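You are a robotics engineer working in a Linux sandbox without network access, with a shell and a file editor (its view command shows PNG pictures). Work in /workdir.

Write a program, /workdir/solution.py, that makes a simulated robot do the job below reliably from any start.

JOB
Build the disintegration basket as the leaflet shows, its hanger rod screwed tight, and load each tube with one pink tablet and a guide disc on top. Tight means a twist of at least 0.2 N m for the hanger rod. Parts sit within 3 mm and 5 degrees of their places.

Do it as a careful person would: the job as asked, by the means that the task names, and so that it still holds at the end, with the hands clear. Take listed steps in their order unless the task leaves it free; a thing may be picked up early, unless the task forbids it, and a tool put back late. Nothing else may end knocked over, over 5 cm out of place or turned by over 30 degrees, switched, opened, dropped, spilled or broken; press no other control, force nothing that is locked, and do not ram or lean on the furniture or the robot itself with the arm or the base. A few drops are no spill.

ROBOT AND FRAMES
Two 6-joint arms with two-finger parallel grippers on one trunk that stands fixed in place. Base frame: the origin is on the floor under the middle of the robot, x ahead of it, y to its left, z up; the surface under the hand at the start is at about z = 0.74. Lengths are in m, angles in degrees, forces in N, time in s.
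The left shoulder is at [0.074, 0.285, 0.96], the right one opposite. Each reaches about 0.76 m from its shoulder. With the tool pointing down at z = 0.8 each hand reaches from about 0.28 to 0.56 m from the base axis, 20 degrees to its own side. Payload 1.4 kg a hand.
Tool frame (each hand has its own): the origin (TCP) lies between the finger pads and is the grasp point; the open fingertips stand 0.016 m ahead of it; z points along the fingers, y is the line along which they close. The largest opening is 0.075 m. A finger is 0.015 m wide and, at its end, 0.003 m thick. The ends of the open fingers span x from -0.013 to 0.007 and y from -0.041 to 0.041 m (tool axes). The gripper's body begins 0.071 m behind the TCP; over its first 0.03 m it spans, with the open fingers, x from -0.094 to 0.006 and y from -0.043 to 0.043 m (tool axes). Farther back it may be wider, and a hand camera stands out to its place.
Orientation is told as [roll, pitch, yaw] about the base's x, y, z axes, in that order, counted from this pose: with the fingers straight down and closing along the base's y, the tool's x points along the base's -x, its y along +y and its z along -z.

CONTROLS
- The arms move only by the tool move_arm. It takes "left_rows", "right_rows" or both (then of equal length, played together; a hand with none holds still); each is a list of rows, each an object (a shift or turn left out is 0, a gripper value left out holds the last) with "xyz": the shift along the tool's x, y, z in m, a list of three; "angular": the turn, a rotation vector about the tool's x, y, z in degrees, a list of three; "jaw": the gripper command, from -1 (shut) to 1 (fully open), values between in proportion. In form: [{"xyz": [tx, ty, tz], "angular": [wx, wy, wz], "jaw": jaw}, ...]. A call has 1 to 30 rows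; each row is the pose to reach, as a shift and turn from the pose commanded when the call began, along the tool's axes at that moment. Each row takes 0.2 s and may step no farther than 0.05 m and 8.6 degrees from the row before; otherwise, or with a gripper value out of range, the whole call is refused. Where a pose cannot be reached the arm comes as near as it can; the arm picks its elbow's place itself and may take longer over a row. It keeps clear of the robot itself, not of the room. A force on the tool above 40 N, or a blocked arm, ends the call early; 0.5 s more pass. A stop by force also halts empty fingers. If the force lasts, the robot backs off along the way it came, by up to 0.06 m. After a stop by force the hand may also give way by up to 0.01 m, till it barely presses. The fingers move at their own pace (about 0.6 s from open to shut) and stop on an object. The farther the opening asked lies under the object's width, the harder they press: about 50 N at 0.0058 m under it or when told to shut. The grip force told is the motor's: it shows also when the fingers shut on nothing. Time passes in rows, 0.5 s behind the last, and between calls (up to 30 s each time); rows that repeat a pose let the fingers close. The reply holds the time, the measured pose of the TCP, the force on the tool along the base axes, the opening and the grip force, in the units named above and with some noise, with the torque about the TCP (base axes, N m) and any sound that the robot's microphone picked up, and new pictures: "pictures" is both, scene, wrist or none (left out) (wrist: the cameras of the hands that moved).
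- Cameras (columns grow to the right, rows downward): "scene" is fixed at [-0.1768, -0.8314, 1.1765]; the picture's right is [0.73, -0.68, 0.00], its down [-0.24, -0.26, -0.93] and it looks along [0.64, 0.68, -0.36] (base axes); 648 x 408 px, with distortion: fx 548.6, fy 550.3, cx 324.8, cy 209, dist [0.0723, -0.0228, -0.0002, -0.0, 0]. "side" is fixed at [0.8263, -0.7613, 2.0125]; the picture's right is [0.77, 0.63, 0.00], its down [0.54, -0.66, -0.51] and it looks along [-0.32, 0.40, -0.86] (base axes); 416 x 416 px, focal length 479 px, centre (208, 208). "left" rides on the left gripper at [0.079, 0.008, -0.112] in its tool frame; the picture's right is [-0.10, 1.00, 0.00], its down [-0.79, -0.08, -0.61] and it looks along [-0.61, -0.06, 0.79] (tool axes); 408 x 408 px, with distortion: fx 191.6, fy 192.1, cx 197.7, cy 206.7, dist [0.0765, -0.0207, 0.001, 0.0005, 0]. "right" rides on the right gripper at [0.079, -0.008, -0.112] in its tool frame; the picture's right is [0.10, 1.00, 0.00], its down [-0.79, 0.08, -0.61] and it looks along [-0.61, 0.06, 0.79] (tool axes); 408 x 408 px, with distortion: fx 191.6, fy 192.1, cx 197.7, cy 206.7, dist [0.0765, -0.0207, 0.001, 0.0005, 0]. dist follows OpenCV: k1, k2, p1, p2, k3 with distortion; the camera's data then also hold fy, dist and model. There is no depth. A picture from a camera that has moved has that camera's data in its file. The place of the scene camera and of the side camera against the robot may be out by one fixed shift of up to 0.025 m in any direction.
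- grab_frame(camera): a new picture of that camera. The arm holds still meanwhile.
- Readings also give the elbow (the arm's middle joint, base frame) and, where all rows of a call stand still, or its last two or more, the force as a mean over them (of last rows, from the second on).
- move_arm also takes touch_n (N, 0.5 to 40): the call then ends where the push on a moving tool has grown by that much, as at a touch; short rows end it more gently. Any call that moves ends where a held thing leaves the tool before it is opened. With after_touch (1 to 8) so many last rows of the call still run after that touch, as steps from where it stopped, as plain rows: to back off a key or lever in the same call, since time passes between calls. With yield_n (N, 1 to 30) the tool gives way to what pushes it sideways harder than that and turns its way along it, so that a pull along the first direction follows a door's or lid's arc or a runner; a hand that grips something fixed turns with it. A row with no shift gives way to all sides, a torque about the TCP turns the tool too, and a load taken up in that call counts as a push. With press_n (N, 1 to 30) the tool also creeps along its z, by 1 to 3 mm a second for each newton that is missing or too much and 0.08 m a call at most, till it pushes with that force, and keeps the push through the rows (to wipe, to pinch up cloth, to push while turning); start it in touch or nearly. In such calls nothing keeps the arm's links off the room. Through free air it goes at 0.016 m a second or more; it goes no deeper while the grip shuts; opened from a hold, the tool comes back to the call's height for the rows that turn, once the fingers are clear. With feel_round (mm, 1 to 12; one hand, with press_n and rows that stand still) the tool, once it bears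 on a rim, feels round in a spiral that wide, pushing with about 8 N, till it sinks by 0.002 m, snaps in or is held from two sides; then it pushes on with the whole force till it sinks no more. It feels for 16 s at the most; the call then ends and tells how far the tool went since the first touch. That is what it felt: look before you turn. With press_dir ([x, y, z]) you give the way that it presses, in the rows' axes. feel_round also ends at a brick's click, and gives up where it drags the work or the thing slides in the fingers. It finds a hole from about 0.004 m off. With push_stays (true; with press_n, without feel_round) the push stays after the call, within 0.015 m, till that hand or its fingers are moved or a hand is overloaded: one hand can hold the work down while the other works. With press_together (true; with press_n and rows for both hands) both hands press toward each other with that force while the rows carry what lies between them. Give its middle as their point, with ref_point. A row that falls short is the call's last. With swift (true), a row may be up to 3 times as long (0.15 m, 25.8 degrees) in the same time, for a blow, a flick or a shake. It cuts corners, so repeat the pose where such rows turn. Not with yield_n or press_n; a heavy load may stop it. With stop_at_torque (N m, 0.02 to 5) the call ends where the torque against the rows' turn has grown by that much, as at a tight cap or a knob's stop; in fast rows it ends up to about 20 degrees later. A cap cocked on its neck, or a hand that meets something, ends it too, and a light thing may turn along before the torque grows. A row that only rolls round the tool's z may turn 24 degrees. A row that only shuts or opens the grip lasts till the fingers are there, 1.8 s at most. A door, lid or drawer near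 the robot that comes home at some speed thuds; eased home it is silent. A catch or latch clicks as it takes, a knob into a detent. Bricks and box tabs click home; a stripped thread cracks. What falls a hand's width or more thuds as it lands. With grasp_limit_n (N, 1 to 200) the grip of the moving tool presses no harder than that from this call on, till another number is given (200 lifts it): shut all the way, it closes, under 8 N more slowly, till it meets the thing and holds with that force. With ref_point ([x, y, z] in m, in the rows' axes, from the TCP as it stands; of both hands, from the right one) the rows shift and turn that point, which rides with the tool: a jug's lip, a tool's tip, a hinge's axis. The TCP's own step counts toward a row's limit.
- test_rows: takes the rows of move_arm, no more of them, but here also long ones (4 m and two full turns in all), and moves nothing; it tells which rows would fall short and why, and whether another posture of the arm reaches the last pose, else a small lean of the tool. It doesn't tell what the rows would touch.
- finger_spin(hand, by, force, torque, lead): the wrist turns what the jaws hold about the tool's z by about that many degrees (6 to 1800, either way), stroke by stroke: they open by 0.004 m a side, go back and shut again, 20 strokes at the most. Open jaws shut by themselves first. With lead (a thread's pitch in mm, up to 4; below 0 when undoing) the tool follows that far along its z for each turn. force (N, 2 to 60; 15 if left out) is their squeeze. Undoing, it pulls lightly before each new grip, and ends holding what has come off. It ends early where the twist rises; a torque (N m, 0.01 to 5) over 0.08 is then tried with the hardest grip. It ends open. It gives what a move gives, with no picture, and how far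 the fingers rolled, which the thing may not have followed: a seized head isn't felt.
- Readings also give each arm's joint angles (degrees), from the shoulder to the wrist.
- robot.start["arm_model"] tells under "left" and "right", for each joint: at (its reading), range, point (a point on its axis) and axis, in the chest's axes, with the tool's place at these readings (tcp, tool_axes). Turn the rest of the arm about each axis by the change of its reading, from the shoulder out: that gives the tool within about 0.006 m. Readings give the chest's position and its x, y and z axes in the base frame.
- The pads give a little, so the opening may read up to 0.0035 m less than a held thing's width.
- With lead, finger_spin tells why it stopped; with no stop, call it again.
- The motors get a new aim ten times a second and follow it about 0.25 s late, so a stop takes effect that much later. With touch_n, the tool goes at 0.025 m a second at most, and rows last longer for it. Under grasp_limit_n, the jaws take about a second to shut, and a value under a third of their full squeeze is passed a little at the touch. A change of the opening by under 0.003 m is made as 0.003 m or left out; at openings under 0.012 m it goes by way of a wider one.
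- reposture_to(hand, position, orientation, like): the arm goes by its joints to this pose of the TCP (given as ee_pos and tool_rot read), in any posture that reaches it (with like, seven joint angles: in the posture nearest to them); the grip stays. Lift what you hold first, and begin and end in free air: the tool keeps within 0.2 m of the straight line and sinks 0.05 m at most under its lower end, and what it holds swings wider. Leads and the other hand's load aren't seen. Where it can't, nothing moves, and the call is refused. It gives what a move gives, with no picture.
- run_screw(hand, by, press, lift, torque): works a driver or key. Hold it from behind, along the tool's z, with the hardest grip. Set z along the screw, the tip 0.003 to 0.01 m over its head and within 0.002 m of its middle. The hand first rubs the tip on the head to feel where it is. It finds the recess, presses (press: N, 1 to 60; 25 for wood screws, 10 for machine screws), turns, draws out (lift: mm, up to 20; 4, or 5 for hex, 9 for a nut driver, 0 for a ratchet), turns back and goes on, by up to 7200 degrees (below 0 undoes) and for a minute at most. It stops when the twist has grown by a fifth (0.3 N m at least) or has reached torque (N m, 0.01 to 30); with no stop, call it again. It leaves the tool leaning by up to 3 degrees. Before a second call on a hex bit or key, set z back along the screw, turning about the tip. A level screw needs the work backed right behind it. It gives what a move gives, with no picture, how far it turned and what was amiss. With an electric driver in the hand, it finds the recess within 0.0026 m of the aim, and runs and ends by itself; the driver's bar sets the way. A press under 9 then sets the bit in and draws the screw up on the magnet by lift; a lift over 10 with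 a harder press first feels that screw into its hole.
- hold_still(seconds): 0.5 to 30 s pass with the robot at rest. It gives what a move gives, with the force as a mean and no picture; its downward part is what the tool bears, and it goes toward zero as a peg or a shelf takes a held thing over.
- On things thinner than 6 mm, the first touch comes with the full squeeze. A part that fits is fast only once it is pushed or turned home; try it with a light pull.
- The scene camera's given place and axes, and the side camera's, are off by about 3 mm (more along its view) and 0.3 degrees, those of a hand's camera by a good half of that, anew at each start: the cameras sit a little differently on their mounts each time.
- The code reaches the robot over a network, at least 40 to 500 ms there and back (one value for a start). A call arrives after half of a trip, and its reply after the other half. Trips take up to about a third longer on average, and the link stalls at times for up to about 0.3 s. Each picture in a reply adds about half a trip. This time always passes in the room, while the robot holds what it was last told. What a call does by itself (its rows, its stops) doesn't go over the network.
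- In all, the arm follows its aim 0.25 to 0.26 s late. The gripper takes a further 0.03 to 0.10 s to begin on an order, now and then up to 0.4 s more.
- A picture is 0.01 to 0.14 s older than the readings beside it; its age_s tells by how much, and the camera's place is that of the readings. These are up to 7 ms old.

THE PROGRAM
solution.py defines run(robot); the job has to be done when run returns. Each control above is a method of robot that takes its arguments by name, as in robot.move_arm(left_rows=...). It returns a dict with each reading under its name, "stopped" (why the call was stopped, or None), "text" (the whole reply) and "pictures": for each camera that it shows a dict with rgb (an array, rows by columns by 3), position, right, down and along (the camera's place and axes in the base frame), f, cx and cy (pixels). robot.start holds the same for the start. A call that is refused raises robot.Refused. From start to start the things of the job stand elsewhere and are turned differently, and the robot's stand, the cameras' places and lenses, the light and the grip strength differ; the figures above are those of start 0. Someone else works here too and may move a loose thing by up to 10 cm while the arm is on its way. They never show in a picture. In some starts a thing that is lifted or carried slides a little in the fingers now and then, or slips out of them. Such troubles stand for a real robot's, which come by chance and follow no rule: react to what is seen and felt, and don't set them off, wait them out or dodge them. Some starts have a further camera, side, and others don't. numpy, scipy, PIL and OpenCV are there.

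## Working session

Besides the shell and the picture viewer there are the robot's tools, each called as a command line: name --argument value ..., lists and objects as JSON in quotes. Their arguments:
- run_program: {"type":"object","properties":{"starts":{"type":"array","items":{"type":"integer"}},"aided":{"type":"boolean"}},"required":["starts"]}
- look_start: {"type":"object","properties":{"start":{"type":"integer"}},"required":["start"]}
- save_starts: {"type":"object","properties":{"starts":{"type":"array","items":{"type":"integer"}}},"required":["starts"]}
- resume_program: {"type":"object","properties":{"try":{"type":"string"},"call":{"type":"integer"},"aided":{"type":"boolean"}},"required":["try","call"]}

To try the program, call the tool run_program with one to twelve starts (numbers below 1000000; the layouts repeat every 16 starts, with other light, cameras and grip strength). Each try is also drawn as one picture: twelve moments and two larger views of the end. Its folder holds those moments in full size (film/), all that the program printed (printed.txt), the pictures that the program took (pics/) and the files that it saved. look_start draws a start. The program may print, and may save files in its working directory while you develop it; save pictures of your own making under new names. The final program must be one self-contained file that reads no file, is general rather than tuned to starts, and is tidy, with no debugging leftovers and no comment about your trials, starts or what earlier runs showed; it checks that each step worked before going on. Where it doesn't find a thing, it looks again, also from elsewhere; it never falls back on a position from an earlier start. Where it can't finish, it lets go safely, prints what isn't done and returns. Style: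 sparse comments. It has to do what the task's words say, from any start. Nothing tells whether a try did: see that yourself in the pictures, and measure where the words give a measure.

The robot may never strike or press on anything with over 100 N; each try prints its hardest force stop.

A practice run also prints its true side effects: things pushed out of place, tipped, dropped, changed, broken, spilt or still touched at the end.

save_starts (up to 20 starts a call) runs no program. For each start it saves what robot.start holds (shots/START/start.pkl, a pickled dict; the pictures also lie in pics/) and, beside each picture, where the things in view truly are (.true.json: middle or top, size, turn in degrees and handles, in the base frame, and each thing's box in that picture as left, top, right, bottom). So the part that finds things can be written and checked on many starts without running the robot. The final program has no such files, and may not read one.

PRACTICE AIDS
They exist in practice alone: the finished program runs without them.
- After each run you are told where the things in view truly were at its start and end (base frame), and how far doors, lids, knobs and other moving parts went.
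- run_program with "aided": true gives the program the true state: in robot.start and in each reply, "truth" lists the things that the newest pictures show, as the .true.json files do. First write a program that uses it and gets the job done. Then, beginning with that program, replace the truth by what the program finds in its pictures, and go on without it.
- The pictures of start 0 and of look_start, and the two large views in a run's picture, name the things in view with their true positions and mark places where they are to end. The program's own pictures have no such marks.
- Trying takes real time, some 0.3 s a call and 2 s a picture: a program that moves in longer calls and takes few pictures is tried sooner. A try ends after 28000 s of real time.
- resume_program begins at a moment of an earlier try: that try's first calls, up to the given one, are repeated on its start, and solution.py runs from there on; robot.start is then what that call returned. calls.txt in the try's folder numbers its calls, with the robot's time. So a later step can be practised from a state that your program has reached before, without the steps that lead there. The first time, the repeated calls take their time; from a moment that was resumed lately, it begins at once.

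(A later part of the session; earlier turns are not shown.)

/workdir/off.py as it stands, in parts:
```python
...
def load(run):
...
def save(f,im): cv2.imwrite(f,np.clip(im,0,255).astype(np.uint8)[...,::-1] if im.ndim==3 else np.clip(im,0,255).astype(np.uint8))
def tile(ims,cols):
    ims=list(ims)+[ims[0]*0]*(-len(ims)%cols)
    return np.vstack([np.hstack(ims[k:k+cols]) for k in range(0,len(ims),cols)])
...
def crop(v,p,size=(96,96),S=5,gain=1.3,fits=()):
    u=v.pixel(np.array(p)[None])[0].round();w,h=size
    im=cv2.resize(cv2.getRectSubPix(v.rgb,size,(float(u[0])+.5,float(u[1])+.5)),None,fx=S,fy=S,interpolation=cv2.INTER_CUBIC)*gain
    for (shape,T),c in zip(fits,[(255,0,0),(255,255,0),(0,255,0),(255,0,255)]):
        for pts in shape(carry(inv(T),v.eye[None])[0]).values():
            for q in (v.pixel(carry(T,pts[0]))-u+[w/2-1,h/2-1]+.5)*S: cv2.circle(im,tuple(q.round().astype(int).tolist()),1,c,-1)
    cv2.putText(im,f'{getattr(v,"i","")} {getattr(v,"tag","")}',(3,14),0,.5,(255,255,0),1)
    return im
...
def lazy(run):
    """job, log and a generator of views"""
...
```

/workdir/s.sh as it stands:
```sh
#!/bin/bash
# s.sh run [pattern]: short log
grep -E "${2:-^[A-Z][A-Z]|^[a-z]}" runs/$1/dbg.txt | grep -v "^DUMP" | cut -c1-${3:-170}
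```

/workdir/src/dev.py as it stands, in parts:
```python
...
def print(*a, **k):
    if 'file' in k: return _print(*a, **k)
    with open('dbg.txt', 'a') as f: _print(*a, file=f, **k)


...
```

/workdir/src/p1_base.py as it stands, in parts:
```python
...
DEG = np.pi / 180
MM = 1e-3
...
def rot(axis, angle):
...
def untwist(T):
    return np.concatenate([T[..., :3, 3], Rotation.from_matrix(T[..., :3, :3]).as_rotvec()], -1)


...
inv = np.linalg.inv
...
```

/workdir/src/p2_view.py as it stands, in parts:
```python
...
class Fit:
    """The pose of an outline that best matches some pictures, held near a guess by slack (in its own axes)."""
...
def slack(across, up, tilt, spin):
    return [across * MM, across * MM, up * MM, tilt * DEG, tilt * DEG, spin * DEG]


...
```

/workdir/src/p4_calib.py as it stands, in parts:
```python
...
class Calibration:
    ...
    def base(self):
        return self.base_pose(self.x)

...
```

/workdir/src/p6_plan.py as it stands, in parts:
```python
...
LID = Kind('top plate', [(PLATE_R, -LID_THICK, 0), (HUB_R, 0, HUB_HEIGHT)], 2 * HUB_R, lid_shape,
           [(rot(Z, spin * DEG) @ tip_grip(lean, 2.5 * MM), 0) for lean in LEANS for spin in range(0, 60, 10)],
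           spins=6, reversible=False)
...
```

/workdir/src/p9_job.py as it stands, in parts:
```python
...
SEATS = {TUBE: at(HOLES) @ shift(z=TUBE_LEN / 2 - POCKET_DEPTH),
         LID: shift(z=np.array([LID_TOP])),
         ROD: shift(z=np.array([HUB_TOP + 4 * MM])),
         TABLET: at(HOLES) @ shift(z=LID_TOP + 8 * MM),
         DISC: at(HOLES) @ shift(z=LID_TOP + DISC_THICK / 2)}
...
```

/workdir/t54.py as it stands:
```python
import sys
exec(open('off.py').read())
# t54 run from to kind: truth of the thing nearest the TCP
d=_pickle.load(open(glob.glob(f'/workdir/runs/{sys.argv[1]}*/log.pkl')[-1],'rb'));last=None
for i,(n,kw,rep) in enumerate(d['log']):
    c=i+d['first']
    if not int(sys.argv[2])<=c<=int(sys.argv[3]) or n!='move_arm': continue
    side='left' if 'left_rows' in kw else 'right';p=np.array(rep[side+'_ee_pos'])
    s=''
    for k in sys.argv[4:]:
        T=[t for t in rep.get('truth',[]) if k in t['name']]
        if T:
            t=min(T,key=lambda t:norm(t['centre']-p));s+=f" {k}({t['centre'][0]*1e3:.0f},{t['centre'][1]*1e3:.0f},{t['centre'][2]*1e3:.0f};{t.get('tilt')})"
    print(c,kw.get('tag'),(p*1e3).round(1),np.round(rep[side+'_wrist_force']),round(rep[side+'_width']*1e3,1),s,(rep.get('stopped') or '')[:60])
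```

```bash
cd /workdir && cat > t62.py <<'E'
import sys
exec(open('off.py').read())
d=_pickle.load(open(glob.glob(f'/workdir/runs/{sys.argv[1]}*/log.pkl')[-1],'rb'));last=None
for i,(n,kw,rep) in enumerate(d['log']):
    c=i+d['first']
    if not int(sys.argv[2])<=c<=int(sys.argv[3]) or n!='move_arm': continue
    side='left' if 'left_rows' in kw else 'right';p=np.array(rep[side+'_ee_pos'])
    s=''
    for t in rep.get('truth',[]):
        if any(k in t['name'] for k in sys.argv[4:]): s+=f" {t['name'][-5:]}({t['centre'][0]*1e3:.0f},{t['centre'][1]*1e3:.0f},{t['centre'][2]*1e3:.1f};{t.get('tilt')};{t.get('turn')})"
    print(c,kw.get('tag'),len(kw[side+'_rows']),(p*1e3).round(1),np.round(rep[side+'_tool_rot']),np.round(rep[side+'_wrist_force']),rep[side+'_torque'][2],round(rep[side+'_width']*1e3,1),s,(rep.get('stopped') or '')[:60])
E
python t62.py 032_start37 722 812 rod 'top plate' | cut -c1-190; ls runs/032_start37 | grep -v st | head; tail -c 1800 runs/032_start37/*.txt | grep -v glide | tail -30 | cut -c1-250
```

```text
722 at 3 [ 650.  -271.4  904.9] [  2. -33.  -2.] [13.  1.  1.] 0.04 24.6  
723 gate 12 [546.  -64.3 965.7] [  3. -32.  27.] [ 2.  1. -1.] -0.05 24.6  
724 low 9 [546.4 -67.5 959.3] [  2. -35.  27.] [ 3.  1. -1.] 0.0 24.6  
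725 low 8 [546.8 -66.1 960.4] [  3. -36.  27.] [ 2.  1. -1.] 0.0 24.6  
726 low 8 [547.8 -63.9 964.6] [  3. -36.  27.] [0. 0. 1.] 0.02 24.6  
727 low 7 [546.3 -64.2 956.4] [  3. -36.  27.] [ 3.  0. -1.] 0.03 24.6  
728 low 8 [546.5 -63.7 960.4] [  3. -36.  27.] [ 2.  2. -1.] 0.03 24.6  
730 low 8 [546.4 -64.7 959.1] [  2. -36.  27.] [3. 0. 0.] 0.02 24.6  
731 low 8 [547.6 -63.2 963.3] [  2. -36.  27.] [ 2.  1. -1.] 0.05 24.6  
732 low 7 [547.  -65.4 956.3] [  2. -36.  27.] [3. 2. 0.] -0.01 24.6  
733 low 8 [548.2 -66.  961.6] [  3. -36.  26.] [1. 0. 0.] -0.01 24.6  
734 low 7 [547.  -66.7 958.2] [  3. -36.  26.] [ 1.  1. -1.] -0.01 24.6  
735 low 8 [549.1 -66.7 962.3] [  3. -36.  26.] [0. 1. 0.] -0.02 24.6  
736 low 7 [548.5 -66.5 957.1] [  3. -36.  26.] [-8. -3. -6.] -0.02 24.6  
737 low 8 [547.9 -65.6 960.5] [  3. -36.  27.] [ 2.  1. -1.] -0.03 24.6  
739 low 8 [546.4 -63.6 959. ] [  3. -36.  27.] [ 4. -0. -2.] 0.04 24.6  
741 low 8 [547.1 -64.6 957.5] [  3. -37.  26.] [ 1.  0. -2.] -0.01 24.6  
742 low 8 [548.1 -64.  962.2] [  3. -38.  26.] [ 2.  1. -0.] -0.01 24.6  
743 low 7 [547.  -65.4 957.4] [  3. -37.  26.] [ 3.  0. -0.] -0.02 24.6  
744 low 8 [547.1 -65.5 960.2] [  3. -38.  26.] [ 2.  1. -1.] 0.03 24.6  
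745 low 8 [548.3 -66.7 961. ] [  3. -38.  26.] [ 1.  0. -1.] -0.06 24.6  
746 low 8 [547.2 -64.9 959.7] [  3. -38.  26.] [ 2.  2. -1.] 0.01 24.6  
747 low 8 [546.7 -64.8 958.9] [  3. -38.  26.] [ 2.  1. -0.] 0.01 24.6  
748 low 8 [546.4 -63.8 959.6] [  3. -38.  26.] [ 3. -0.  0.] 0.03 24.6  
750 low 8 [547.5 -62.8 963.7] [  3. -37.  27.] [1. 1. 0.] 0.01 24.6  
751 low 7 [546.6 -65.2 958. ] [  3. -36.  26.] [ 2.  1. -0.] -0.05 24.6  
752 low 8 [547.6 -66.1 959.5] [  3. -36.  26.] [4. 2. 0.] -0.04 24.6  
753 low 2 [547.  -66.4 954.4] [  3. -36.  26.] [ 2.  1. -0.] 0.0 24.6  
754 low 2 [547.3 -67.2 951.5] [  3. -36.  26.] [ 2.  2. -1.] -0.04 24.6  
755 low 2 [547.1 -67.2 948.9] [  3. -36.  26.] [ 3.  1. -0.] -0.04 24.6  
756 low 2 [547.4 -67.  948.9] [  3. -36.  26.] [ 2.  1. -1.] -0.05 24.6  
757 low 2 [547.2 -67.2 946.1] [  3. -36.  26.] [ 3.  2. -1.] -0.05 24.6  
758 low 2 [547.5 -67.1 946.1] [  3. -36.  26.] [ 0.  1. -1.] -0.03 24.6  
759 low 3 [547.2 -67.  946. ] [  3. -36.  26.] [-2. -1. -2.] 0.02 25.0  
760 low 2 [547.4 -66.9 939.8] [  3. -36.  26.] [10.  5.  1.] -0.03 25.0  
761 low 2 [546.1 -67.8 925.1] [  3. -36.  26.] [ 3.  2. -1.] -0.05 25.0  
762 low 2 [547.9 -66.5 925.5] [  3. -37.  26.] [ 1. -0. -1.] -0.01 25.0  
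763 low 3 [543.9 -68.2 907.7] [  3. -36.  26.] [ 4.  1. -1.] -0.03 25.0  
764 low 3 [547.  -66.8 907.2] [  3. -37.  26.] [-1. -0. -0.] -0.01 25.0  
765 low 3 [543.9 -68.  894.3] [  3. -37.  26.] [ 2.  2. -2.] -0.04 25.0  
766 low 2 [547.  -66.2 892.1] [  3. -37.  26.] [-2. -1.  0.] 0.01 25.0  
767 low 4 [548.9 -65.2 893.2] [  3. -38.  26.] [ 0.  0. -0.] -0.01 35.8  
768 low 5 [548.5 -66.8 919.9] [  3. -37.  26.] [-0.  0. -2.] -0.01 35.8  
770 knob 10 [548.1 -67.7 915.4] [  3. -35.  67.] [1. 0. 1.] -0.01 35.8  
771 knob 4 [548.4 -67.8 894.4] [  3. -35.  67.] [8. 2. 1.] -0.08 35.8  
772 knob 3 [547.1 -68.4 880.8] [  3. -35.  67.] [1. 0. 0.] -0.02 35.8  
773 knob 2 [548.  -68.4 877.5] [  3. -35.  67.] [2. 1. 1.] -0.04 35.8  
774 knob 2 [548.7 -69.  873.7] [  3. -35.  67.] [0. 0. 0.] -0.01 35.8  
775 knob 4 [549.  -68.3 873.8] [  3. -35.  67.] [-3. -1.  0.] -0.04 25.0  
776 knob 19 [549.8 -64.3 873.2] [  1. -34. -22.] [-3. -2. -0.] 0.08 25.0  
777 knob 3 [549.5 -64.2 873. ] [  1. -34. -22.] [-1. -0.  1.] 0.06 35.8  
778 knob 20 [549.4 -70.  873.2] [  3. -35.  67.] [-4. -0.  0.] -0.02 35.8  
779 knob 2 [549.5 -70.1 873.3] [  3. -35.  67.] [-3. -1. -1.] -0.04 35.8  
780 knob 4 [549.3 -70.  873.4] [  4. -35.  66.] [-2. -0.  1.] -0.02 25.0  
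781 knob 19 [547.5 -62.5 872.4] [  1. -34. -21.] [-2. -2. -0.] 0.04 25.0  
782 knob 3 [548.4 -62.1 870. ] [  1. -34. -22.] [1. 0. 0.] 0.0 35.8  
783 knob 20 [547.  -67.  873.8] [  3. -34.  66.] [-4. -0. -0.] -0.03 35.8  
784 knob 2 [547.  -67.1 873.8] [  3. -34.  66.] [-3.  0. -1.] -0.06 35.8  
785 knob 4 [549.  -67.2 874.3] [  3. -35.  67.] [-1.  0.  0.] -0.09 25.0  
786 knob 19 [549.9 -63.4 873.1] [  1. -34. -22.] [-6. -4.  0.] 0.06 25.0  
787 knob 3 [548.8 -63.4 872.8] [  0. -34. -22.] [-3. -2.  0.] 0.03 35.8  
788 knob 20 [547.3 -68.2 873.4] [  3. -34.  66.] [-2. -0.  1.] -0.08 35.8  
789 knob 2 [547.5 -68.7 873.8] [  3. -34.  66.] [-1.  0.  1.] -0.03 35.8  
790 knob 4 [548.5 -70.  874.7] [  3. -35.  67.] [-0. -0.  1.] -0.01 25.0  
791 knob 19 [547.6 -62.1 873.4] [  1. -34. -21.] [-12.  -8.   0.] 0.03 25.0  
792 knob 3 [548.7 -62.9 873.7] [  1. -34. -22.] [-1. -1. -0.] 0.06 35.8  
793 knob 20 [548.1 -67.9 873.2] [  3. -34.  66.] [-3. -0. -1.] -0.01 35.8  
794 knob 2 [548.6 -67.7 874.3] [  3. -34.  66.] [-4. -2. -1.] -0.04 35.8  
795 knob 4 [549.  -68.  874.8] [  3. -35.  67.] [-1.  1.  0.] 0.01 25.0  
796 knob 19 [549.1 -63.7 873.8] [  1. -34. -22.] [-4. -2. -1.] 0.07 25.0  
797 knob 3 [548.9 -63.4 874. ] [  1. -34. -22.] [-3. -3.  0.] 0.08 35.8  
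798 knob 20 [549.2 -70.  874.3] [  3. -35.  66.] [3. 3. 1.] -0.07 35.8  
799 knob 2 [549.  -70.  874.1] [  3. -35.  67.] [-2. -0. -0.] -0.08 35.8  
800 knob 4 [548.9 -70.  871.7] [  3. -35.  67.] [2. 0. 2.] -0.07 25.0  
801 knob 19 [545.9 -67.5 870.7] [  3. -34.  47.] [-6. -1. -1.] -0.09 25.0  stopped in row 5 (right hand): the torque grew by the amount
802 knob 4 [546.2 -66.5 870.7] [  3. -34.  43.] [-5. -5.  1.] 0.36 25.0  
803 knob 4 [545.9 -66.7 870.8] [  3. -34.  38.] [3. 0. 0.] 0.1 25.0  
804 knob 4 [546.  -66.5 870.8] [  3. -33.  33.] [5. 1. 2.] 0.11 25.0  
805 knob 4 [545.7 -66.1 870.8] [  2. -33.  28.] [5. 2. 3.] 0.12 25.0  
806 knob 4 [545.8 -66.1 870.5] [  2. -33.  23.] [1. 0. 1.] 0.15 25.0  
807 knob 4 [545.5 -64.8 870.3] [  2. -33.  19.] [3. 1. 1.] 0.3 25.0  
808 knob 4 [545.5 -64.4 870.3] [  2. -33.  14.] [-2. -2. -0.] 0.33 25.0  
809 knob 4 [545.1 -64.1 870.5] [  2. -33.  10.] [-3. -3.  0.] 0.5 25.0  
810 knob 3 [545.8 -64.7 870.7] [  2. -33.   8.] [-2. -1.  1.] 0.16 35.8  
811 knob 6 [547.3 -64.6 908.5] [  2. -33.   8.] [ 0. -1. -1.] 0.02 35.8  
812 hover 17 [ 401.1 -360.   792.8] [  2. -28. -13.] [ 0.  0. -0.] -0.01 21.8  
calls.txt
dbg.txt
film
film.png
log.pkl
pics
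printed.txt
solution.py
1385 3043.6 s grab_frame
1386 3045.3 s move_arm
1387 3048.7 s move_arm

==> runs/032_start37/dbg.txt <==
 980.] [30. 36. 57. 73. -0. -0.]
  go right 2 -0.005 [ 483. -209.  980.] [12. 36. 57. 73. -0. -0.]
  go right 2 -0.005 [ 488. -361.  980.] [-8. 36. 57. 73. -0. -0.]
  go right 2 -0.005 [ 226. -398. 1000.] [-30.  -6. 105.  81.   0.   0.]
  go left 2 -0.005 [321. 358. 980.] [13.  7. 97. 76.  0.  0.]
  go left 2 -0.005 [320. 237. 980.] [-14.   7.  97.  76.   0.   0.]
  go left 2 -0.005 [255. 119. 980.] [-44.   7.  97.  76.   0.   0.]
  go left 2 -0.005 [369. -22. 980.] [-47.  35.  57.  73.   0.   0.]
  go left 2 -0.005 [449.  80. 980.] [-30.  35.  57.  73.   0.   0.]
  go left 2 -0.005 [498. 209. 980.] [-12.  36.  57.  73.   0.   0.]
  go left 2 -0.005 [503. 361. 980.] [ 8. 36. 57. 73.  0.  0.]
tablet [(0.85, 715, -257, 742), (0.67, 403, -155, 740)]
disc [(1.0, 537, -447, 756), (0.99, 544, -355, 756), (0.99, 540, -401, 756), (0.97, 547, -309, 756), (0.97, 550, -263, 757), (0.96, 553, -217, 757)]
DUMP 1379
TABLET 0 [ 402.53 -154.87  743.1 ] ('right', 6.1, True, 30, 30) call 1379
  go left 2 -0.005 [ 241.  398. 1000.] [ 30.  -6. 105.  81.   0.   0.]
  go right 2 -0.005 [ 399. -155.  794.] [ 25.  23. 126.   4.  12.  23.]
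  sight tablet 0.36 10 [-5.33 -2.52 -0.4 ]
  sight tablet 0.14 8 [-0.48  1.73 -0.39]
SETBACK the tablet is not where it was call 1385
  go right 2 -0.005 [ 226. -398. 1000.] [-30.  -6. 105.  81.   0.   0.]
DUMP 1387

==> runs/032_start37/printed.txt <==
undone ['2 x tablet to be put in', '6 x disc to be put in']
```

```bash
cd /workdir && cat > t63.py <<'E'
import sys
exec(open('off.py').read())
d=_pickle.load(open(glob.glob(f'/workdir/runs/{sys.argv[1]}*/log.pkl')[-1],'rb'));last={}
for i,(n,kw,rep) in enumerate(d['log']):
    c=i+d['first']
    if not int(sys.argv[2])<=c<=int(sys.argv[3]): continue
    for t in rep.get('truth',[]):
        if any(k in t['name'] for k in sys.argv[4:]):
            s=str({k:v for k,v in t.items() if k not in('box','name','boxes','size')})[:200]
            if last.get(t['name'])!=s: print(c,kw.get('tag'),t['name'],s)
            last[t['name']]=s
E
python t63.py 032_start37 690 900 rod plate lid stand basket | head -40; for r in 027_start34 027_start40 030_start54 032_start36; do ./s.sh $r 'stud|snug|STROKE' | tail -n +1 | awk '/stud/||/snug/{print} /STROKE/{l=$0} END{print l}'; done
```

```text
690 low basket tube {'centre': [0.577, -0.045, 0.799], 'yaw': 135.0, 'tilt': 0, 'foot_top_z': [0.76, 0.837]}
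690 low basket tube {'centre': [0.549, -0.091, 0.799], 'yaw': -163.0, 'tilt': 180, 'foot_top_z': [0.76, 0.837]}
690 low basket tube {'centre': [0.522, -0.045, 0.799], 'yaw': 77.0, 'tilt': 0, 'foot_top_z': [0.76, 0.837]}
690 low basket tube {'centre': [0.549, -0.029, 0.799], 'yaw': 128.0, 'tilt': 180, 'foot_top_z': [0.76, 0.837]}
690 low basket tube {'centre': [0.523, -0.075, 0.799], 'yaw': 125.0, 'tilt': 0, 'foot_top_z': [0.76, 0.837]}
690 low basket tube {'centre': [0.576, -0.076, 0.799], 'yaw': 6.0, 'tilt': 0, 'foot_top_z': [0.76, 0.837]}
691 low basket tube {'centre': [0.577, -0.045, 0.799], 'yaw': 135.0, 'tilt': 0, 'foot_top_z': [0.76, 0.837]}
691 low basket tube {'centre': [0.549, -0.091, 0.799], 'yaw': -163.0, 'tilt': 180, 'foot_top_z': [0.76, 0.837]}
691 low basket tube {'centre': [0.522, -0.045, 0.799], 'yaw': 77.0, 'tilt': 0, 'foot_top_z': [0.76, 0.837]}
691 low basket tube {'centre': [0.549, -0.029, 0.799], 'yaw': 128.0, 'tilt': 180, 'foot_top_z': [0.76, 0.837]}
691 low basket tube {'centre': [0.523, -0.075, 0.799], 'yaw': 125.0, 'tilt': 0, 'foot_top_z': [0.76, 0.837]}
691 low basket tube {'centre': [0.576, -0.076, 0.799], 'yaw': 6.0, 'tilt': 0, 'foot_top_z': [0.76, 0.837]}
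692 low basket tube {'centre': [0.577, -0.045, 0.799], 'yaw': 135.0, 'tilt': 0, 'foot_top_z': [0.76, 0.837]}
692 low basket tube {'centre': [0.549, -0.091, 0.799], 'yaw': -163.0, 'tilt': 180, 'foot_top_z': [0.76, 0.837]}
692 low basket tube {'centre': [0.522, -0.045, 0.799], 'yaw': 77.0, 'tilt': 0, 'foot_top_z': [0.76, 0.837]}
692 low basket tube {'centre': [0.549, -0.029, 0.799], 'yaw': 128.0, 'tilt': 180, 'foot_top_z': [0.76, 0.837]}
692 low basket tube {'centre': [0.523, -0.075, 0.799], 'yaw': 125.0, 'tilt': 0, 'foot_top_z': [0.76, 0.837]}
692 low basket tube {'centre': [0.576, -0.076, 0.799], 'yaw': 6.0, 'tilt': 0, 'foot_top_z': [0.76, 0.837]}
693 low basket tube {'centre': [0.577, -0.045, 0.799], 'yaw': 135.0, 'tilt': 0, 'foot_top_z': [0.76, 0.837]}
693 low basket tube {'centre': [0.549, -0.091, 0.799], 'yaw': -163.0, 'tilt': 180, 'foot_top_z': [0.76, 0.837]}
693 low basket tube {'centre': [0.522, -0.045, 0.799], 'yaw': 77.0, 'tilt': 0, 'foot_top_z': [0.76, 0.837]}
693 low basket tube {'centre': [0.549, -0.029, 0.799], 'yaw': 128.0, 'tilt': 180, 'foot_top_z': [0.76, 0.837]}
693 low basket tube {'centre': [0.523, -0.075, 0.799], 'yaw': 125.0, 'tilt': 0, 'foot_top_z': [0.76, 0.837]}
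693 low basket tube {'centre': [0.576, -0.076, 0.799], 'yaw': 6.0, 'tilt': 0, 'foot_top_z': [0.76, 0.837]}
694 low basket tube {'centre': [0.577, -0.045, 0.799], 'yaw': 135.0, 'tilt': 0, 'foot_top_z': [0.76, 0.837]}
694 low basket tube {'centre': [0.549, -0.091, 0.799], 'yaw': -163.0, 'tilt': 180, 'foot_top_z': [0.76, 0.837]}
694 low basket tube {'centre': [0.522, -0.045, 0.799], 'yaw': 77.0, 'tilt': 0, 'foot_top_z': [0.76, 0.837]}
694 low basket tube {'centre': [0.549, -0.029, 0.799], 'yaw': 128.0, 'tilt': 180, 'foot_top_z': [0.76, 0.837]}
694 low basket tube {'centre': [0.523, -0.075, 0.799], 'yaw': 125.0, 'tilt': 0, 'foot_top_z': [0.76, 0.837]}
694 low basket tube {'centre': [0.576, -0.076, 0.799], 'yaw': 6.0, 'tilt': 0, 'foot_top_z': [0.76, 0.837]}
695 low basket tube {'centre': [0.577, -0.045, 0.799], 'yaw': 135.0, 'tilt': 0, 'foot_top_z': [0.76, 0.837]}
695 low basket tube {'centre': [0.549, -0.091, 0.799], 'yaw': -163.0, 'tilt': 180, 'foot_top_z': [0.76, 0.837]}
695 low basket tube {'centre': [0.522, -0.045, 0.799], 'yaw': 77.0, 'tilt': 0, 'foot_top_z': [0.76, 0.837]}
695 low basket tube {'centre': [0.549, -0.029, 0.799], 'yaw': 128.0, 'tilt': 180, 'foot_top_z': [0.76, 0.837]}
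695 low basket tube {'centre': [0.523, -0.075, 0.799], 'yaw': 125.0, 'tilt': 0, 'foot_top_z': [0.76, 0.837]}
695 low basket tube {'centre': [0.576, -0.076, 0.799], 'yaw': 6.0, 'tilt': 0, 'foot_top_z': [0.76, 0.837]}
696 low basket tube {'centre': [0.577, -0.045, 0.799], 'yaw': 135.0, 'tilt': 0, 'foot_top_z': [0.76, 0.837]}
696 low basket tube {'centre': [0.549, -0.091, 0.799], 'yaw': -163.0, 'tilt': 180, 'foot_top_z': [0.76, 0.837]}
696 low basket tube {'centre': [0.522, -0.045, 0.799], 'yaw': 77.0, 'tilt': 0, 'foot_top_z': [0.76, 0.837]}
696 low basket tube {'centre': [0.549, -0.029, 0.799], 'yaw': 128.0, 'tilt': 180, 'foot_top_z': [0.76, 0.837]}
  stud [ 0.85  0.11 -2.79]
  snug 7 [0.01, -0.13, 0.32]
  snug 8 [0.02, -0.07, 0.37]
STROKE 16 8 0.0249 [0.02, -0.07, 0.37]
  stud [ 1.86  1.73 -1.68]
  snug 7 [0.01, -0.04, 0.34]
  snug 8 [-0.05, 0.01, 0.34]
  snug 9 [-0.1, 0.06, 0.44]
STROKE 16 9 0.0245 [-0.1, 0.06, 0.44]
  stud [ 0.13 -1.09  2.49] 12.2
  snug 5 [0.1, 0.09, 0.23]
  snug 6 [0.12, 0.11, 0.32]
  snug 7 [0.09, 0.02, 0.36]
  snug 8 [0.07, 0.06, 0.42]
STROKE 16 8 0.0245 [0.07, 0.06, 0.42]
  stud [-0.29  0.9   5.58] 12.9
  snug 7 [0.07, 0.05, 0.25]
  snug 8 [0.05, 0.11, 0.32]
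  snug 9 [-0.05, -0.07, 0.17]
  snug 10 [0.06, 0.08, 0.3]
  snug 11 [0.02, 0.0, 0.19]
  snug 12 [0.04, -0.05, 0.16]
  snug 13 [0.06, -0.01, 0.31]
  snug 14 [0.0, -0.12, 0.33]
  snug 15 [0.05, -0.07, 0.43]
STROKE 16 15 0.0243 [0.05, -0.07, 0.43]Traceback (most recent call last):
  File "/workdir/t63.py", line 10, in <module>
    if last.get(t['name'])!=s: print(c,kw.get('tag'),t['name'],s)
                               ~~~~~^^^^^^^^^^^^^^^^^^^^^^^^^^^^^
BrokenPipeError: [Errno 32] Broken pipe
```

```bash
cd /workdir && python t63.py 032_start37 700 1000 rod plate lid stand 2>/dev/null | cut -c1-220 | head -20; echo; python t63.py 032_start36 0 2000 rod plate lid stand 2>/dev/null | cut -c1-220 | tail -8
```

```text
(no output)
```

```bash
cd /workdir && cat > t64.py <<'E'
import sys
exec(open('off.py').read())
job,gen,d=lazy(sys.argv[1]);ims=[]
calls=[int(a) for a in sys.argv[2:]]
for v in gen(min(calls),max(calls)):
    if v.i in calls:
        ims.append(crop(v,job.base[:3,3]+[0,0,0.075],(150,150),3,1.2))
        print(v.i,v.tag)
save('v/a.png',tile(ims,3))
E
python - <<'E'
import pickle,glob
exec(open('/workdir/off.py').read())
d=_pickle.load(open('/workdir/runs/032_start37/log.pkl','rb'))
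print([(i,kw.get('tag')) for i,(n,kw,rep) in enumerate(d['log']) if rep.get('pictures') and 695<i<860])
E
```

```text
[(702, 'out'), (705, 'hover'), (709, 'at'), (716, 'at'), (723, 'gate'), (729, 'low'), (738, 'low'), (740, 'low'), (749, 'low'), (769, 'out'), (770, 'knob'), (812, 'hover'), (816, 'at'), (821, 'at'), (824, 'gate'), (831, 'low'), (835, 'down'), (838, 'down'), (839, 'down'), (840, 'down'), (841, 'down'), (842, 'down'), (843, 'down'), (844, 'down'), (846, 'down'), (847, 'down'), (848, 'down'), (849, 'down'), (850, 'down'), (851, 'down'), (852, 'down'), (853, 'down'), (854, 'down'), (855, 'down'), (856, 'down'), (857, 'down'), (858, 'down'), (859, 'down')]
```

```bash
cd /workdir && python t64.py 032_start37 702 749 769 770 824 831
```

```text
702 out
749 low
769 out
770 knob
824 gate
831 low
```

View /workdir/v/a.png

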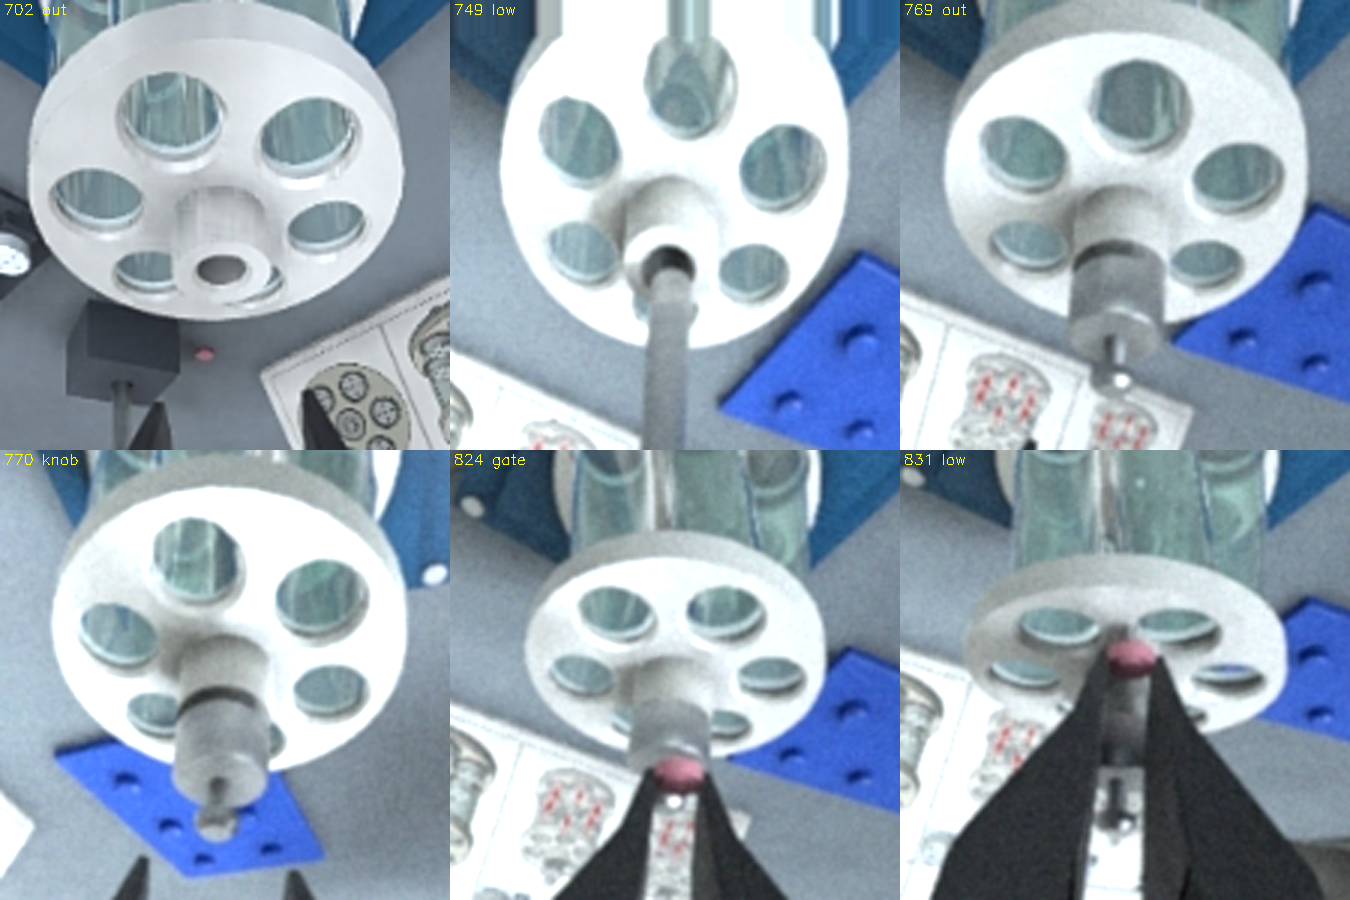

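```bash
cd /workdir && cat > t65.py <<'E'
import sys
exec(open('off.py').read())
for run in sys.argv[1:]:
    job,gen,d=lazy(run)
    ks=[i+d['first'] for i,(n,kw,rep) in enumerate(d['log']) if kw.get('tag')=='knob']
    if not ks: continue
    side='left' if 'left_rows' in d['log'][ks[0]-d['first']][1] else 'right'
    zs=[round(rep[side+'_ee_pos'][2]*1e3,1) for n,kw,rep in d['log'][ks[0]-d['first']:ks[-1]-d['first']] if kw.get('tag')=='knob' and len(kw.get(side+'_rows',[]))>15 and rep[side+'_width']<0.03]
    print(run,ks[0],ks[-1],zs)
    n=0
    for v in gen(ks[0],ks[-1]+80,('knob','gate','down')):
        seat=job.base@SEATS[LID][0]
        f=max((Fit([v],lid_shape,seat@rot(Z,a*DEG),slack(3,3,1,4)) for a in(-12,-6,0,6)),key=lambda f:f.count)
        print('  ',v.i,v.tag,round(f.quality,2),(untwist(inv(seat)@f.pose)/([MM]*3+[DEG]*3)).round(1))
        n+=1
        if n>3: break
E
python t65.py 032_start37 032_start36 030_start54 031_start49 030_start49 030_start48 030_start51 027_start34 027_start40
```

```text
032_start37 770 811 [873.2, 872.4, 873.1, 873.4, 873.8, 870.7]
   770 knob 0.8 [-0.8 -0.1 -0.8  0.1 -0.  -0.2]
   824 gate 0.64 [  0.1   0.3   2.1   0.1   0.4 -20.4]
   835 down 0.43 [  0.1   0.4  -0.1   1.3  -1.4 -12.3]
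   838 down 1.0 [  0.6   0.3   1.2  -0.1  -0.  -12. ]
032_start36 320 417 [876.6, 875.4, 876.9, 879.6, 877.3, 880.6, 880.4, 878.3, 878.5, 879.2, 879.1, 879.1, 878.5, 880.2, 878.3, 880.1, 879.0]
   320 knob 0.64 [-0.3 -0.7  0.8 -0.8 -0.  -0.9]
   429 gate 0.67 [-0.3  0.1  0.2 -0.4  0.2 -1.2]
   437 down 0.64 [-0.4  0.4  0.4  0.4 -0.6 -1. ]
   449 gate 0.64 [-0.1 -0.4  0.9 -0.7  0.  -1.2]
030_start54 381 477 []
   385 knob 0.78 [-0.5  0.3 -0.5 -0.2  0.  -0.1]
   492 gate 0.9 [ 0.   0.2 -0.8 -0.   0.2 -1. ]
   515 gate 0.9 [-0.2 -0.2 -0.3 -0.3  0.  -1. ]
   537 gate 0.7 [ 0.3  0.7 -1.5  0.1  0.3 -0.3]
030_start49 372 476 [876.9, 881.5, 879.3, 879.2, 879.4, 878.4, 879.3, 878.0, 877.6, 879.6, 879.5, 876.3, 875.4, 879.0, 879.7, 878.0, 879.8]
   372 knob 0.66 [-0.1 -1.4  0.1 -0.1 -0.1  1.1]
   488 gate 0.67 [-0.1 -1.  -0.  -0.4 -0.2 -1.3]
   511 gate 0.65 [-0.1  0.4 -0.4 -0.2 -0.3 -1.1]
   535 gate 0.84 [-0.6 -1.2 -0.2  0.   0.1 -1.2]
030_start48 389 486 [882.0, 883.6, 884.5, 881.4, 882.4, 882.1, 882.3, 882.8, 880.6, 882.4, 880.9, 881.9, 882.3, 880.0, 883.3, 881.7, 883.3, 881.5]
   389 knob 0.8 [ 0.  -0.5 -1.1 -0.1  0.  -0. ]
   499 gate 0.71 [ 1.   0.5 -0.7 -0.3 -0.1 -1.8]
   522 gate 0.86 [-0.2 -0.3 -1.4 -0.1  0.2 -1.2]
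   547 gate 0.81 [-0.6  0.8 -1.2 -0.3  0.3 -1.2]
030_start51 341 431 [883.7, 883.4, 884.9, 887.6, 885.8, 885.9, 884.9, 884.7, 886.9, 883.8, 885.3, 886.3, 885.2, 884.3, 886.4, 884.6, 887.4]
   341 knob 0.69 [-0.5 -1.5  1.5 -0.1 -0.1 -0.2]
   443 gate 0.6 [-0.7  0.4 -0.8 -0.9 -0.4 -1.1]
   464 gate 0.53 [-0.2 -0.3  1.7 -0.7  0.  -1.4]
   487 gate 0.62 [-0.1  0.9 -0.4 -0.7 -0.5 -1. ]
027_start34 438 528 [878.8, 880.3, 879.6, 876.9, 879.1, 880.4, 879.3, 879.3, 879.9, 880.2, 878.4, 878.0, 880.1, 878.4, 879.9, 880.4, 880.4]
   438 knob 0.72 [ 0.8 -0.9  0.2 -0.1 -0.  -0.4]
   542 gate 0.71 [ 0.6 -1.  -0.3 -0.6  0.  -0.8]
   562 gate 0.9 [-0.  -1.4 -0.7 -0.1  0.2 -0.6]
   583 gate 0.67 [ 0.7 -0.9 -0.7  0.1 -0.6 -0.8]
027_start40 372 463 [882.4, 880.6, 877.4, 881.5, 880.7, 881.5, 881.0, 880.2, 881.8, 881.3, 880.5, 881.3, 878.7, 880.2, 881.3, 878.5, 887.1]
   372 knob 0.71 [ 0.7  0.4 -0.4 -0.   0.1  0.2]
   477 gate 0.69 [ 0.1  0.9 -0.2 -0.5 -0.4 -1.1]
   501 gate 0.88 [-0.3  0.1 -0.8 -0.2  0.2 -0.7]
   522 gate 0.77 [ 0.8  0.5 -0.3 -0.7 -0.3 -0.9]
```

```bash
cd /workdir && python t54.py 032_start37 31 62 tablet | cut -c1-120 | head -40; python t54.py 032_start37 876 894 tablet | cut -c1-120; python - <<'E'
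exec(open('/workdir/off.py').read())
d=_pickle.load(open('/workdir/runs/032_start37/log.pkl','rb'))
import re
for i,(n,kw,rep) in enumerate(d['log']):
    ks=[k for k in rep if 'sound' in k or 'heard' in k]
    if ks and any(rep[k] for k in ks): print(i,[(k,rep[k]) for k in ks])
print(d['log'][890][2]['text'][:900])
E
```

```text
31  [576.7  84.2 923.6] [2. 2. 1.] 0.0  tablet(474,-58,746;90) 
32 hover [ 242.5  405.5 1000.1] [3. 1. 3.] 0.0  tablet(474,-58,746;90) 
33 hover [241.5 405.2 999.7] [1. 1. 1.] 0.0  tablet(474,-58,746;90) 
34 hover [472.5 -60.8 800.3] [1. 1. 1.] 22.1  tablet(474,-58,746;90) 
35 hover [472.9 -63.8 785.1] [-1. -0.  1.] 22.1  tablet(474,-58,746;90) 
36 hover [472.2 -62.4 773.9] [-1. -1.  0.] 22.1  tablet(474,-58,746;90) 
37 hover [471.4 -60.9 767.3] [-3. -1. -0.] 22.1  tablet(474,-58,746;90) 
39 at [473.7 -58.7 769.6] [-1. -1.  1.] 22.1  tablet(474,-58,746;90) 
40 at [474.  -59.7 769.5] [-0.  0.  1.] 22.1  tablet(474,-58,746;90) 
41 at [472.7 -60.7 769.5] [-0.  0.  1.] 22.1  tablet(474,-58,746;90) 
42 at [472.1 -61.1 766.3] [ 1. -0.  2.] 22.1  tablet(474,-58,746;90) 
43 at [472.3 -61.1 763.4] [-2. -0.  1.] 22.1  tablet(474,-58,746;90) 
44 at [472.4 -62.1 760.5] [2. 3. 3.] 21.8  tablet(474,-58,746;90) 
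46 at [472.7 -59.7 760.4] [-3. -0.  3.] 10.9  tablet(474,-55,746;90) 
47 at [472.1 -60.5 792.8] [-0. -0. -1.] 10.9  tablet(473,-56,778;89) 
48 gate [ 394.  -168.1  800.6] [ 1.  1. -0.] 10.9  tablet(397,-164,787;90) 
49 low [ 396.8 -168.7  797.7] [-1.  2.  2.] 10.9  tablet(400,-165,785;90) 
50 low [ 394.9 -170.1  782.1] [-2. -1.  1.] 10.9  tablet(398,-166,769;90) 
51 low [ 394.  -169.3  776.8] [-0.  0.  1.] 10.9  tablet(398,-166,764;90) 
52 low [ 392.6 -167.9  773.4] [1. 0. 0.] 10.9  tablet(397,-165,760;90) 
53 low [ 392.6 -168.4  773.3] [-0. -0.  0.] 10.9  tablet(396,-165,760;90) 
54 low [ 392.  -167.2  773.8] [-0. -0.  1.] 10.9  tablet(396,-165,761;90) 
55 low [ 392.7 -168.6  774.8] [-1.  0.  1.] 10.9  tablet(396,-165,761;90) 
56 low [ 394.4 -169.8  772.6] [-1.  0.  1.] 10.9  tablet(398,-166,759;90) 
57 low [ 394.9 -167.4  773.9] [ 1. -0.  1.] 10.9  tablet(399,-165,761;90) 
58 low [ 393.  -167.5  773.3] [ 1. -2.  1.] 10.9  tablet(397,-165,760;90) 
60 low [ 392.3 -167.9  764.4] [ 0. -1.  1.] 10.9  tablet(396,-165,751;91) 
61 low [ 392.8 -168.   764.4] [ 1. -0.  2.] 21.8  tablet(397,-165,746;90) 
62 low [ 388.4 -169.3  797.8] [ 2.  1. -2.] 21.8  tablet(397,-165,746;90) 
876 down [558.   30.8 842.7] [ 3.  2. -1.] 0.0  tablet(521,-78,763;0) 
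877 hover [ 354.3 -380.1 1005.1] [-4.  1. -3.] 0.0  tablet(371,-474,743;0) 
878 hover [ 228.6 -392.  1000.8] [ 1. -0.  2.] 0.0  tablet(371,-474,743;0) 
879 hover [443.8 -66.9 869.9] [-2.  2.  1.] 22.1  tablet(521,-78,763;0) 
880 hover [ 392.4 -168.3  806.3] [ 7. -8. -2.] 22.1  tablet(397,-165,746;90) 
881 hover [ 387.8 -172.6  794.7] [0. 1. 2.] 22.1  tablet(397,-165,746;90) 
882 hover [ 389.6 -171.2  781.4] [-0.  2.  1.] 22.1  tablet(397,-165,746;90) 
883 hover [ 391.3 -170.3  772.3] [-1.  1.  1.] 22.1  tablet(397,-165,746;90) 
885 at [ 392.1 -171.1  775.8] [0. 0. 1.] 22.1  tablet(397,-165,746;90) 
886 at [ 392.6 -171.3  773.8] [-0. -0.  1.] 22.1  tablet(397,-165,746;90) 
887 at [ 392.6 -171.2  770.6] [0. 1. 1.] 22.1  tablet(397,-165,746;90) 
888 at [ 392.8 -171.2  763.8] [ 5. -8.  1.] 22.1  tablet(397,-165,746;90) 
890 at [ 393.7 -170.8  763.4] [0. 0. 2.] 6.1  tablet(371,-235,743;0) 
891 at [ 393.5 -171.   763.4] [-0. -1.  2.] 22.1  tablet(371,-235,743;0) 
892 at [ 392.8 -166.1  792.2] [-3.  4. -1.] 22.1  tablet(371,-235,743;0) 
893 at [ 392.1 -164.2  817.4] [  7. -11.  -1.] 22.1  tablet(371,-235,743;0) 
894 at [321.7 351.  981.9] [1. 0. 1.] 0.0  tablet(521,-78,763;0) 
890 [('heard', 'crash')]
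time: 1903.8
left_ee_pos: [0.3937, -0.1708, 0.7634]
left_tool_rot: [-0.8, -32.9, -49.8]
left_wrist_force: [0.3, 0.3, 2.3]
left_mean force: [-1.21, 0.92, 1.32]
left_torque: [0.11, 0.04, 0.0]
left_width: 0.0061
left_finger_force: 24.3
left_joint angles: [55.0, 61.2, 0.0, 65.5, 20.5, 92.0, 4.3]
left_elbow: [0.2039, 0.094, 1.0868]
right_ee_pos: [0.2283, -0.392, 1.0007]
right_tool_rot: [0.0, 2.1, -32.5]
right_wrist_force: [0.2, -0.1, 0.7]
right_mean force: [1.03, -0.15, 0.39]
right_torque: [-0.03, 0.02, -0.01]
right_width: 0.0
right_finger_force: 20.4
right_joint angles: [-29.4, -5.9, 0.0, 105.9, 82.1, 89.9, 3.0]
right_elbow: [0.0539, -0.296, 1.2228]
left joints allow a turn about the tool's z of: [120.0, -110.0]
chest position: [0.0001, 0.0, 0.9601]
chest axes: [[1.0, 0.0, 0.0], [0.0, 1.0, 0.0], [0.0, 0.0, 1.0]]
heard: crash
```

```bash
cd /workdir && cat t28.py; python t28.py 032_start37 31 60 2>&1 | tail -3
```

```text
import sys
exec(open('off.py').read())
# t28 run from to [size S cols]: crops round the finger tips
job,V,d=lazy(sys.argv[1]);a,b=int(sys.argv[2]),int(sys.argv[3]);V=V(a,b)
n=int(sys.argv[4]) if len(sys.argv)>4 else 100
S=int(sys.argv[5]) if len(sys.argv)>5 else 3
ims=[crop(v,(v.tool@shift(0.012,0,0.016))[:3,3],(n,n),S) for v in V if a<=v.i<=b]
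save('v/a.png',tile(ims,min(len(ims),1280//(n*S))))
```

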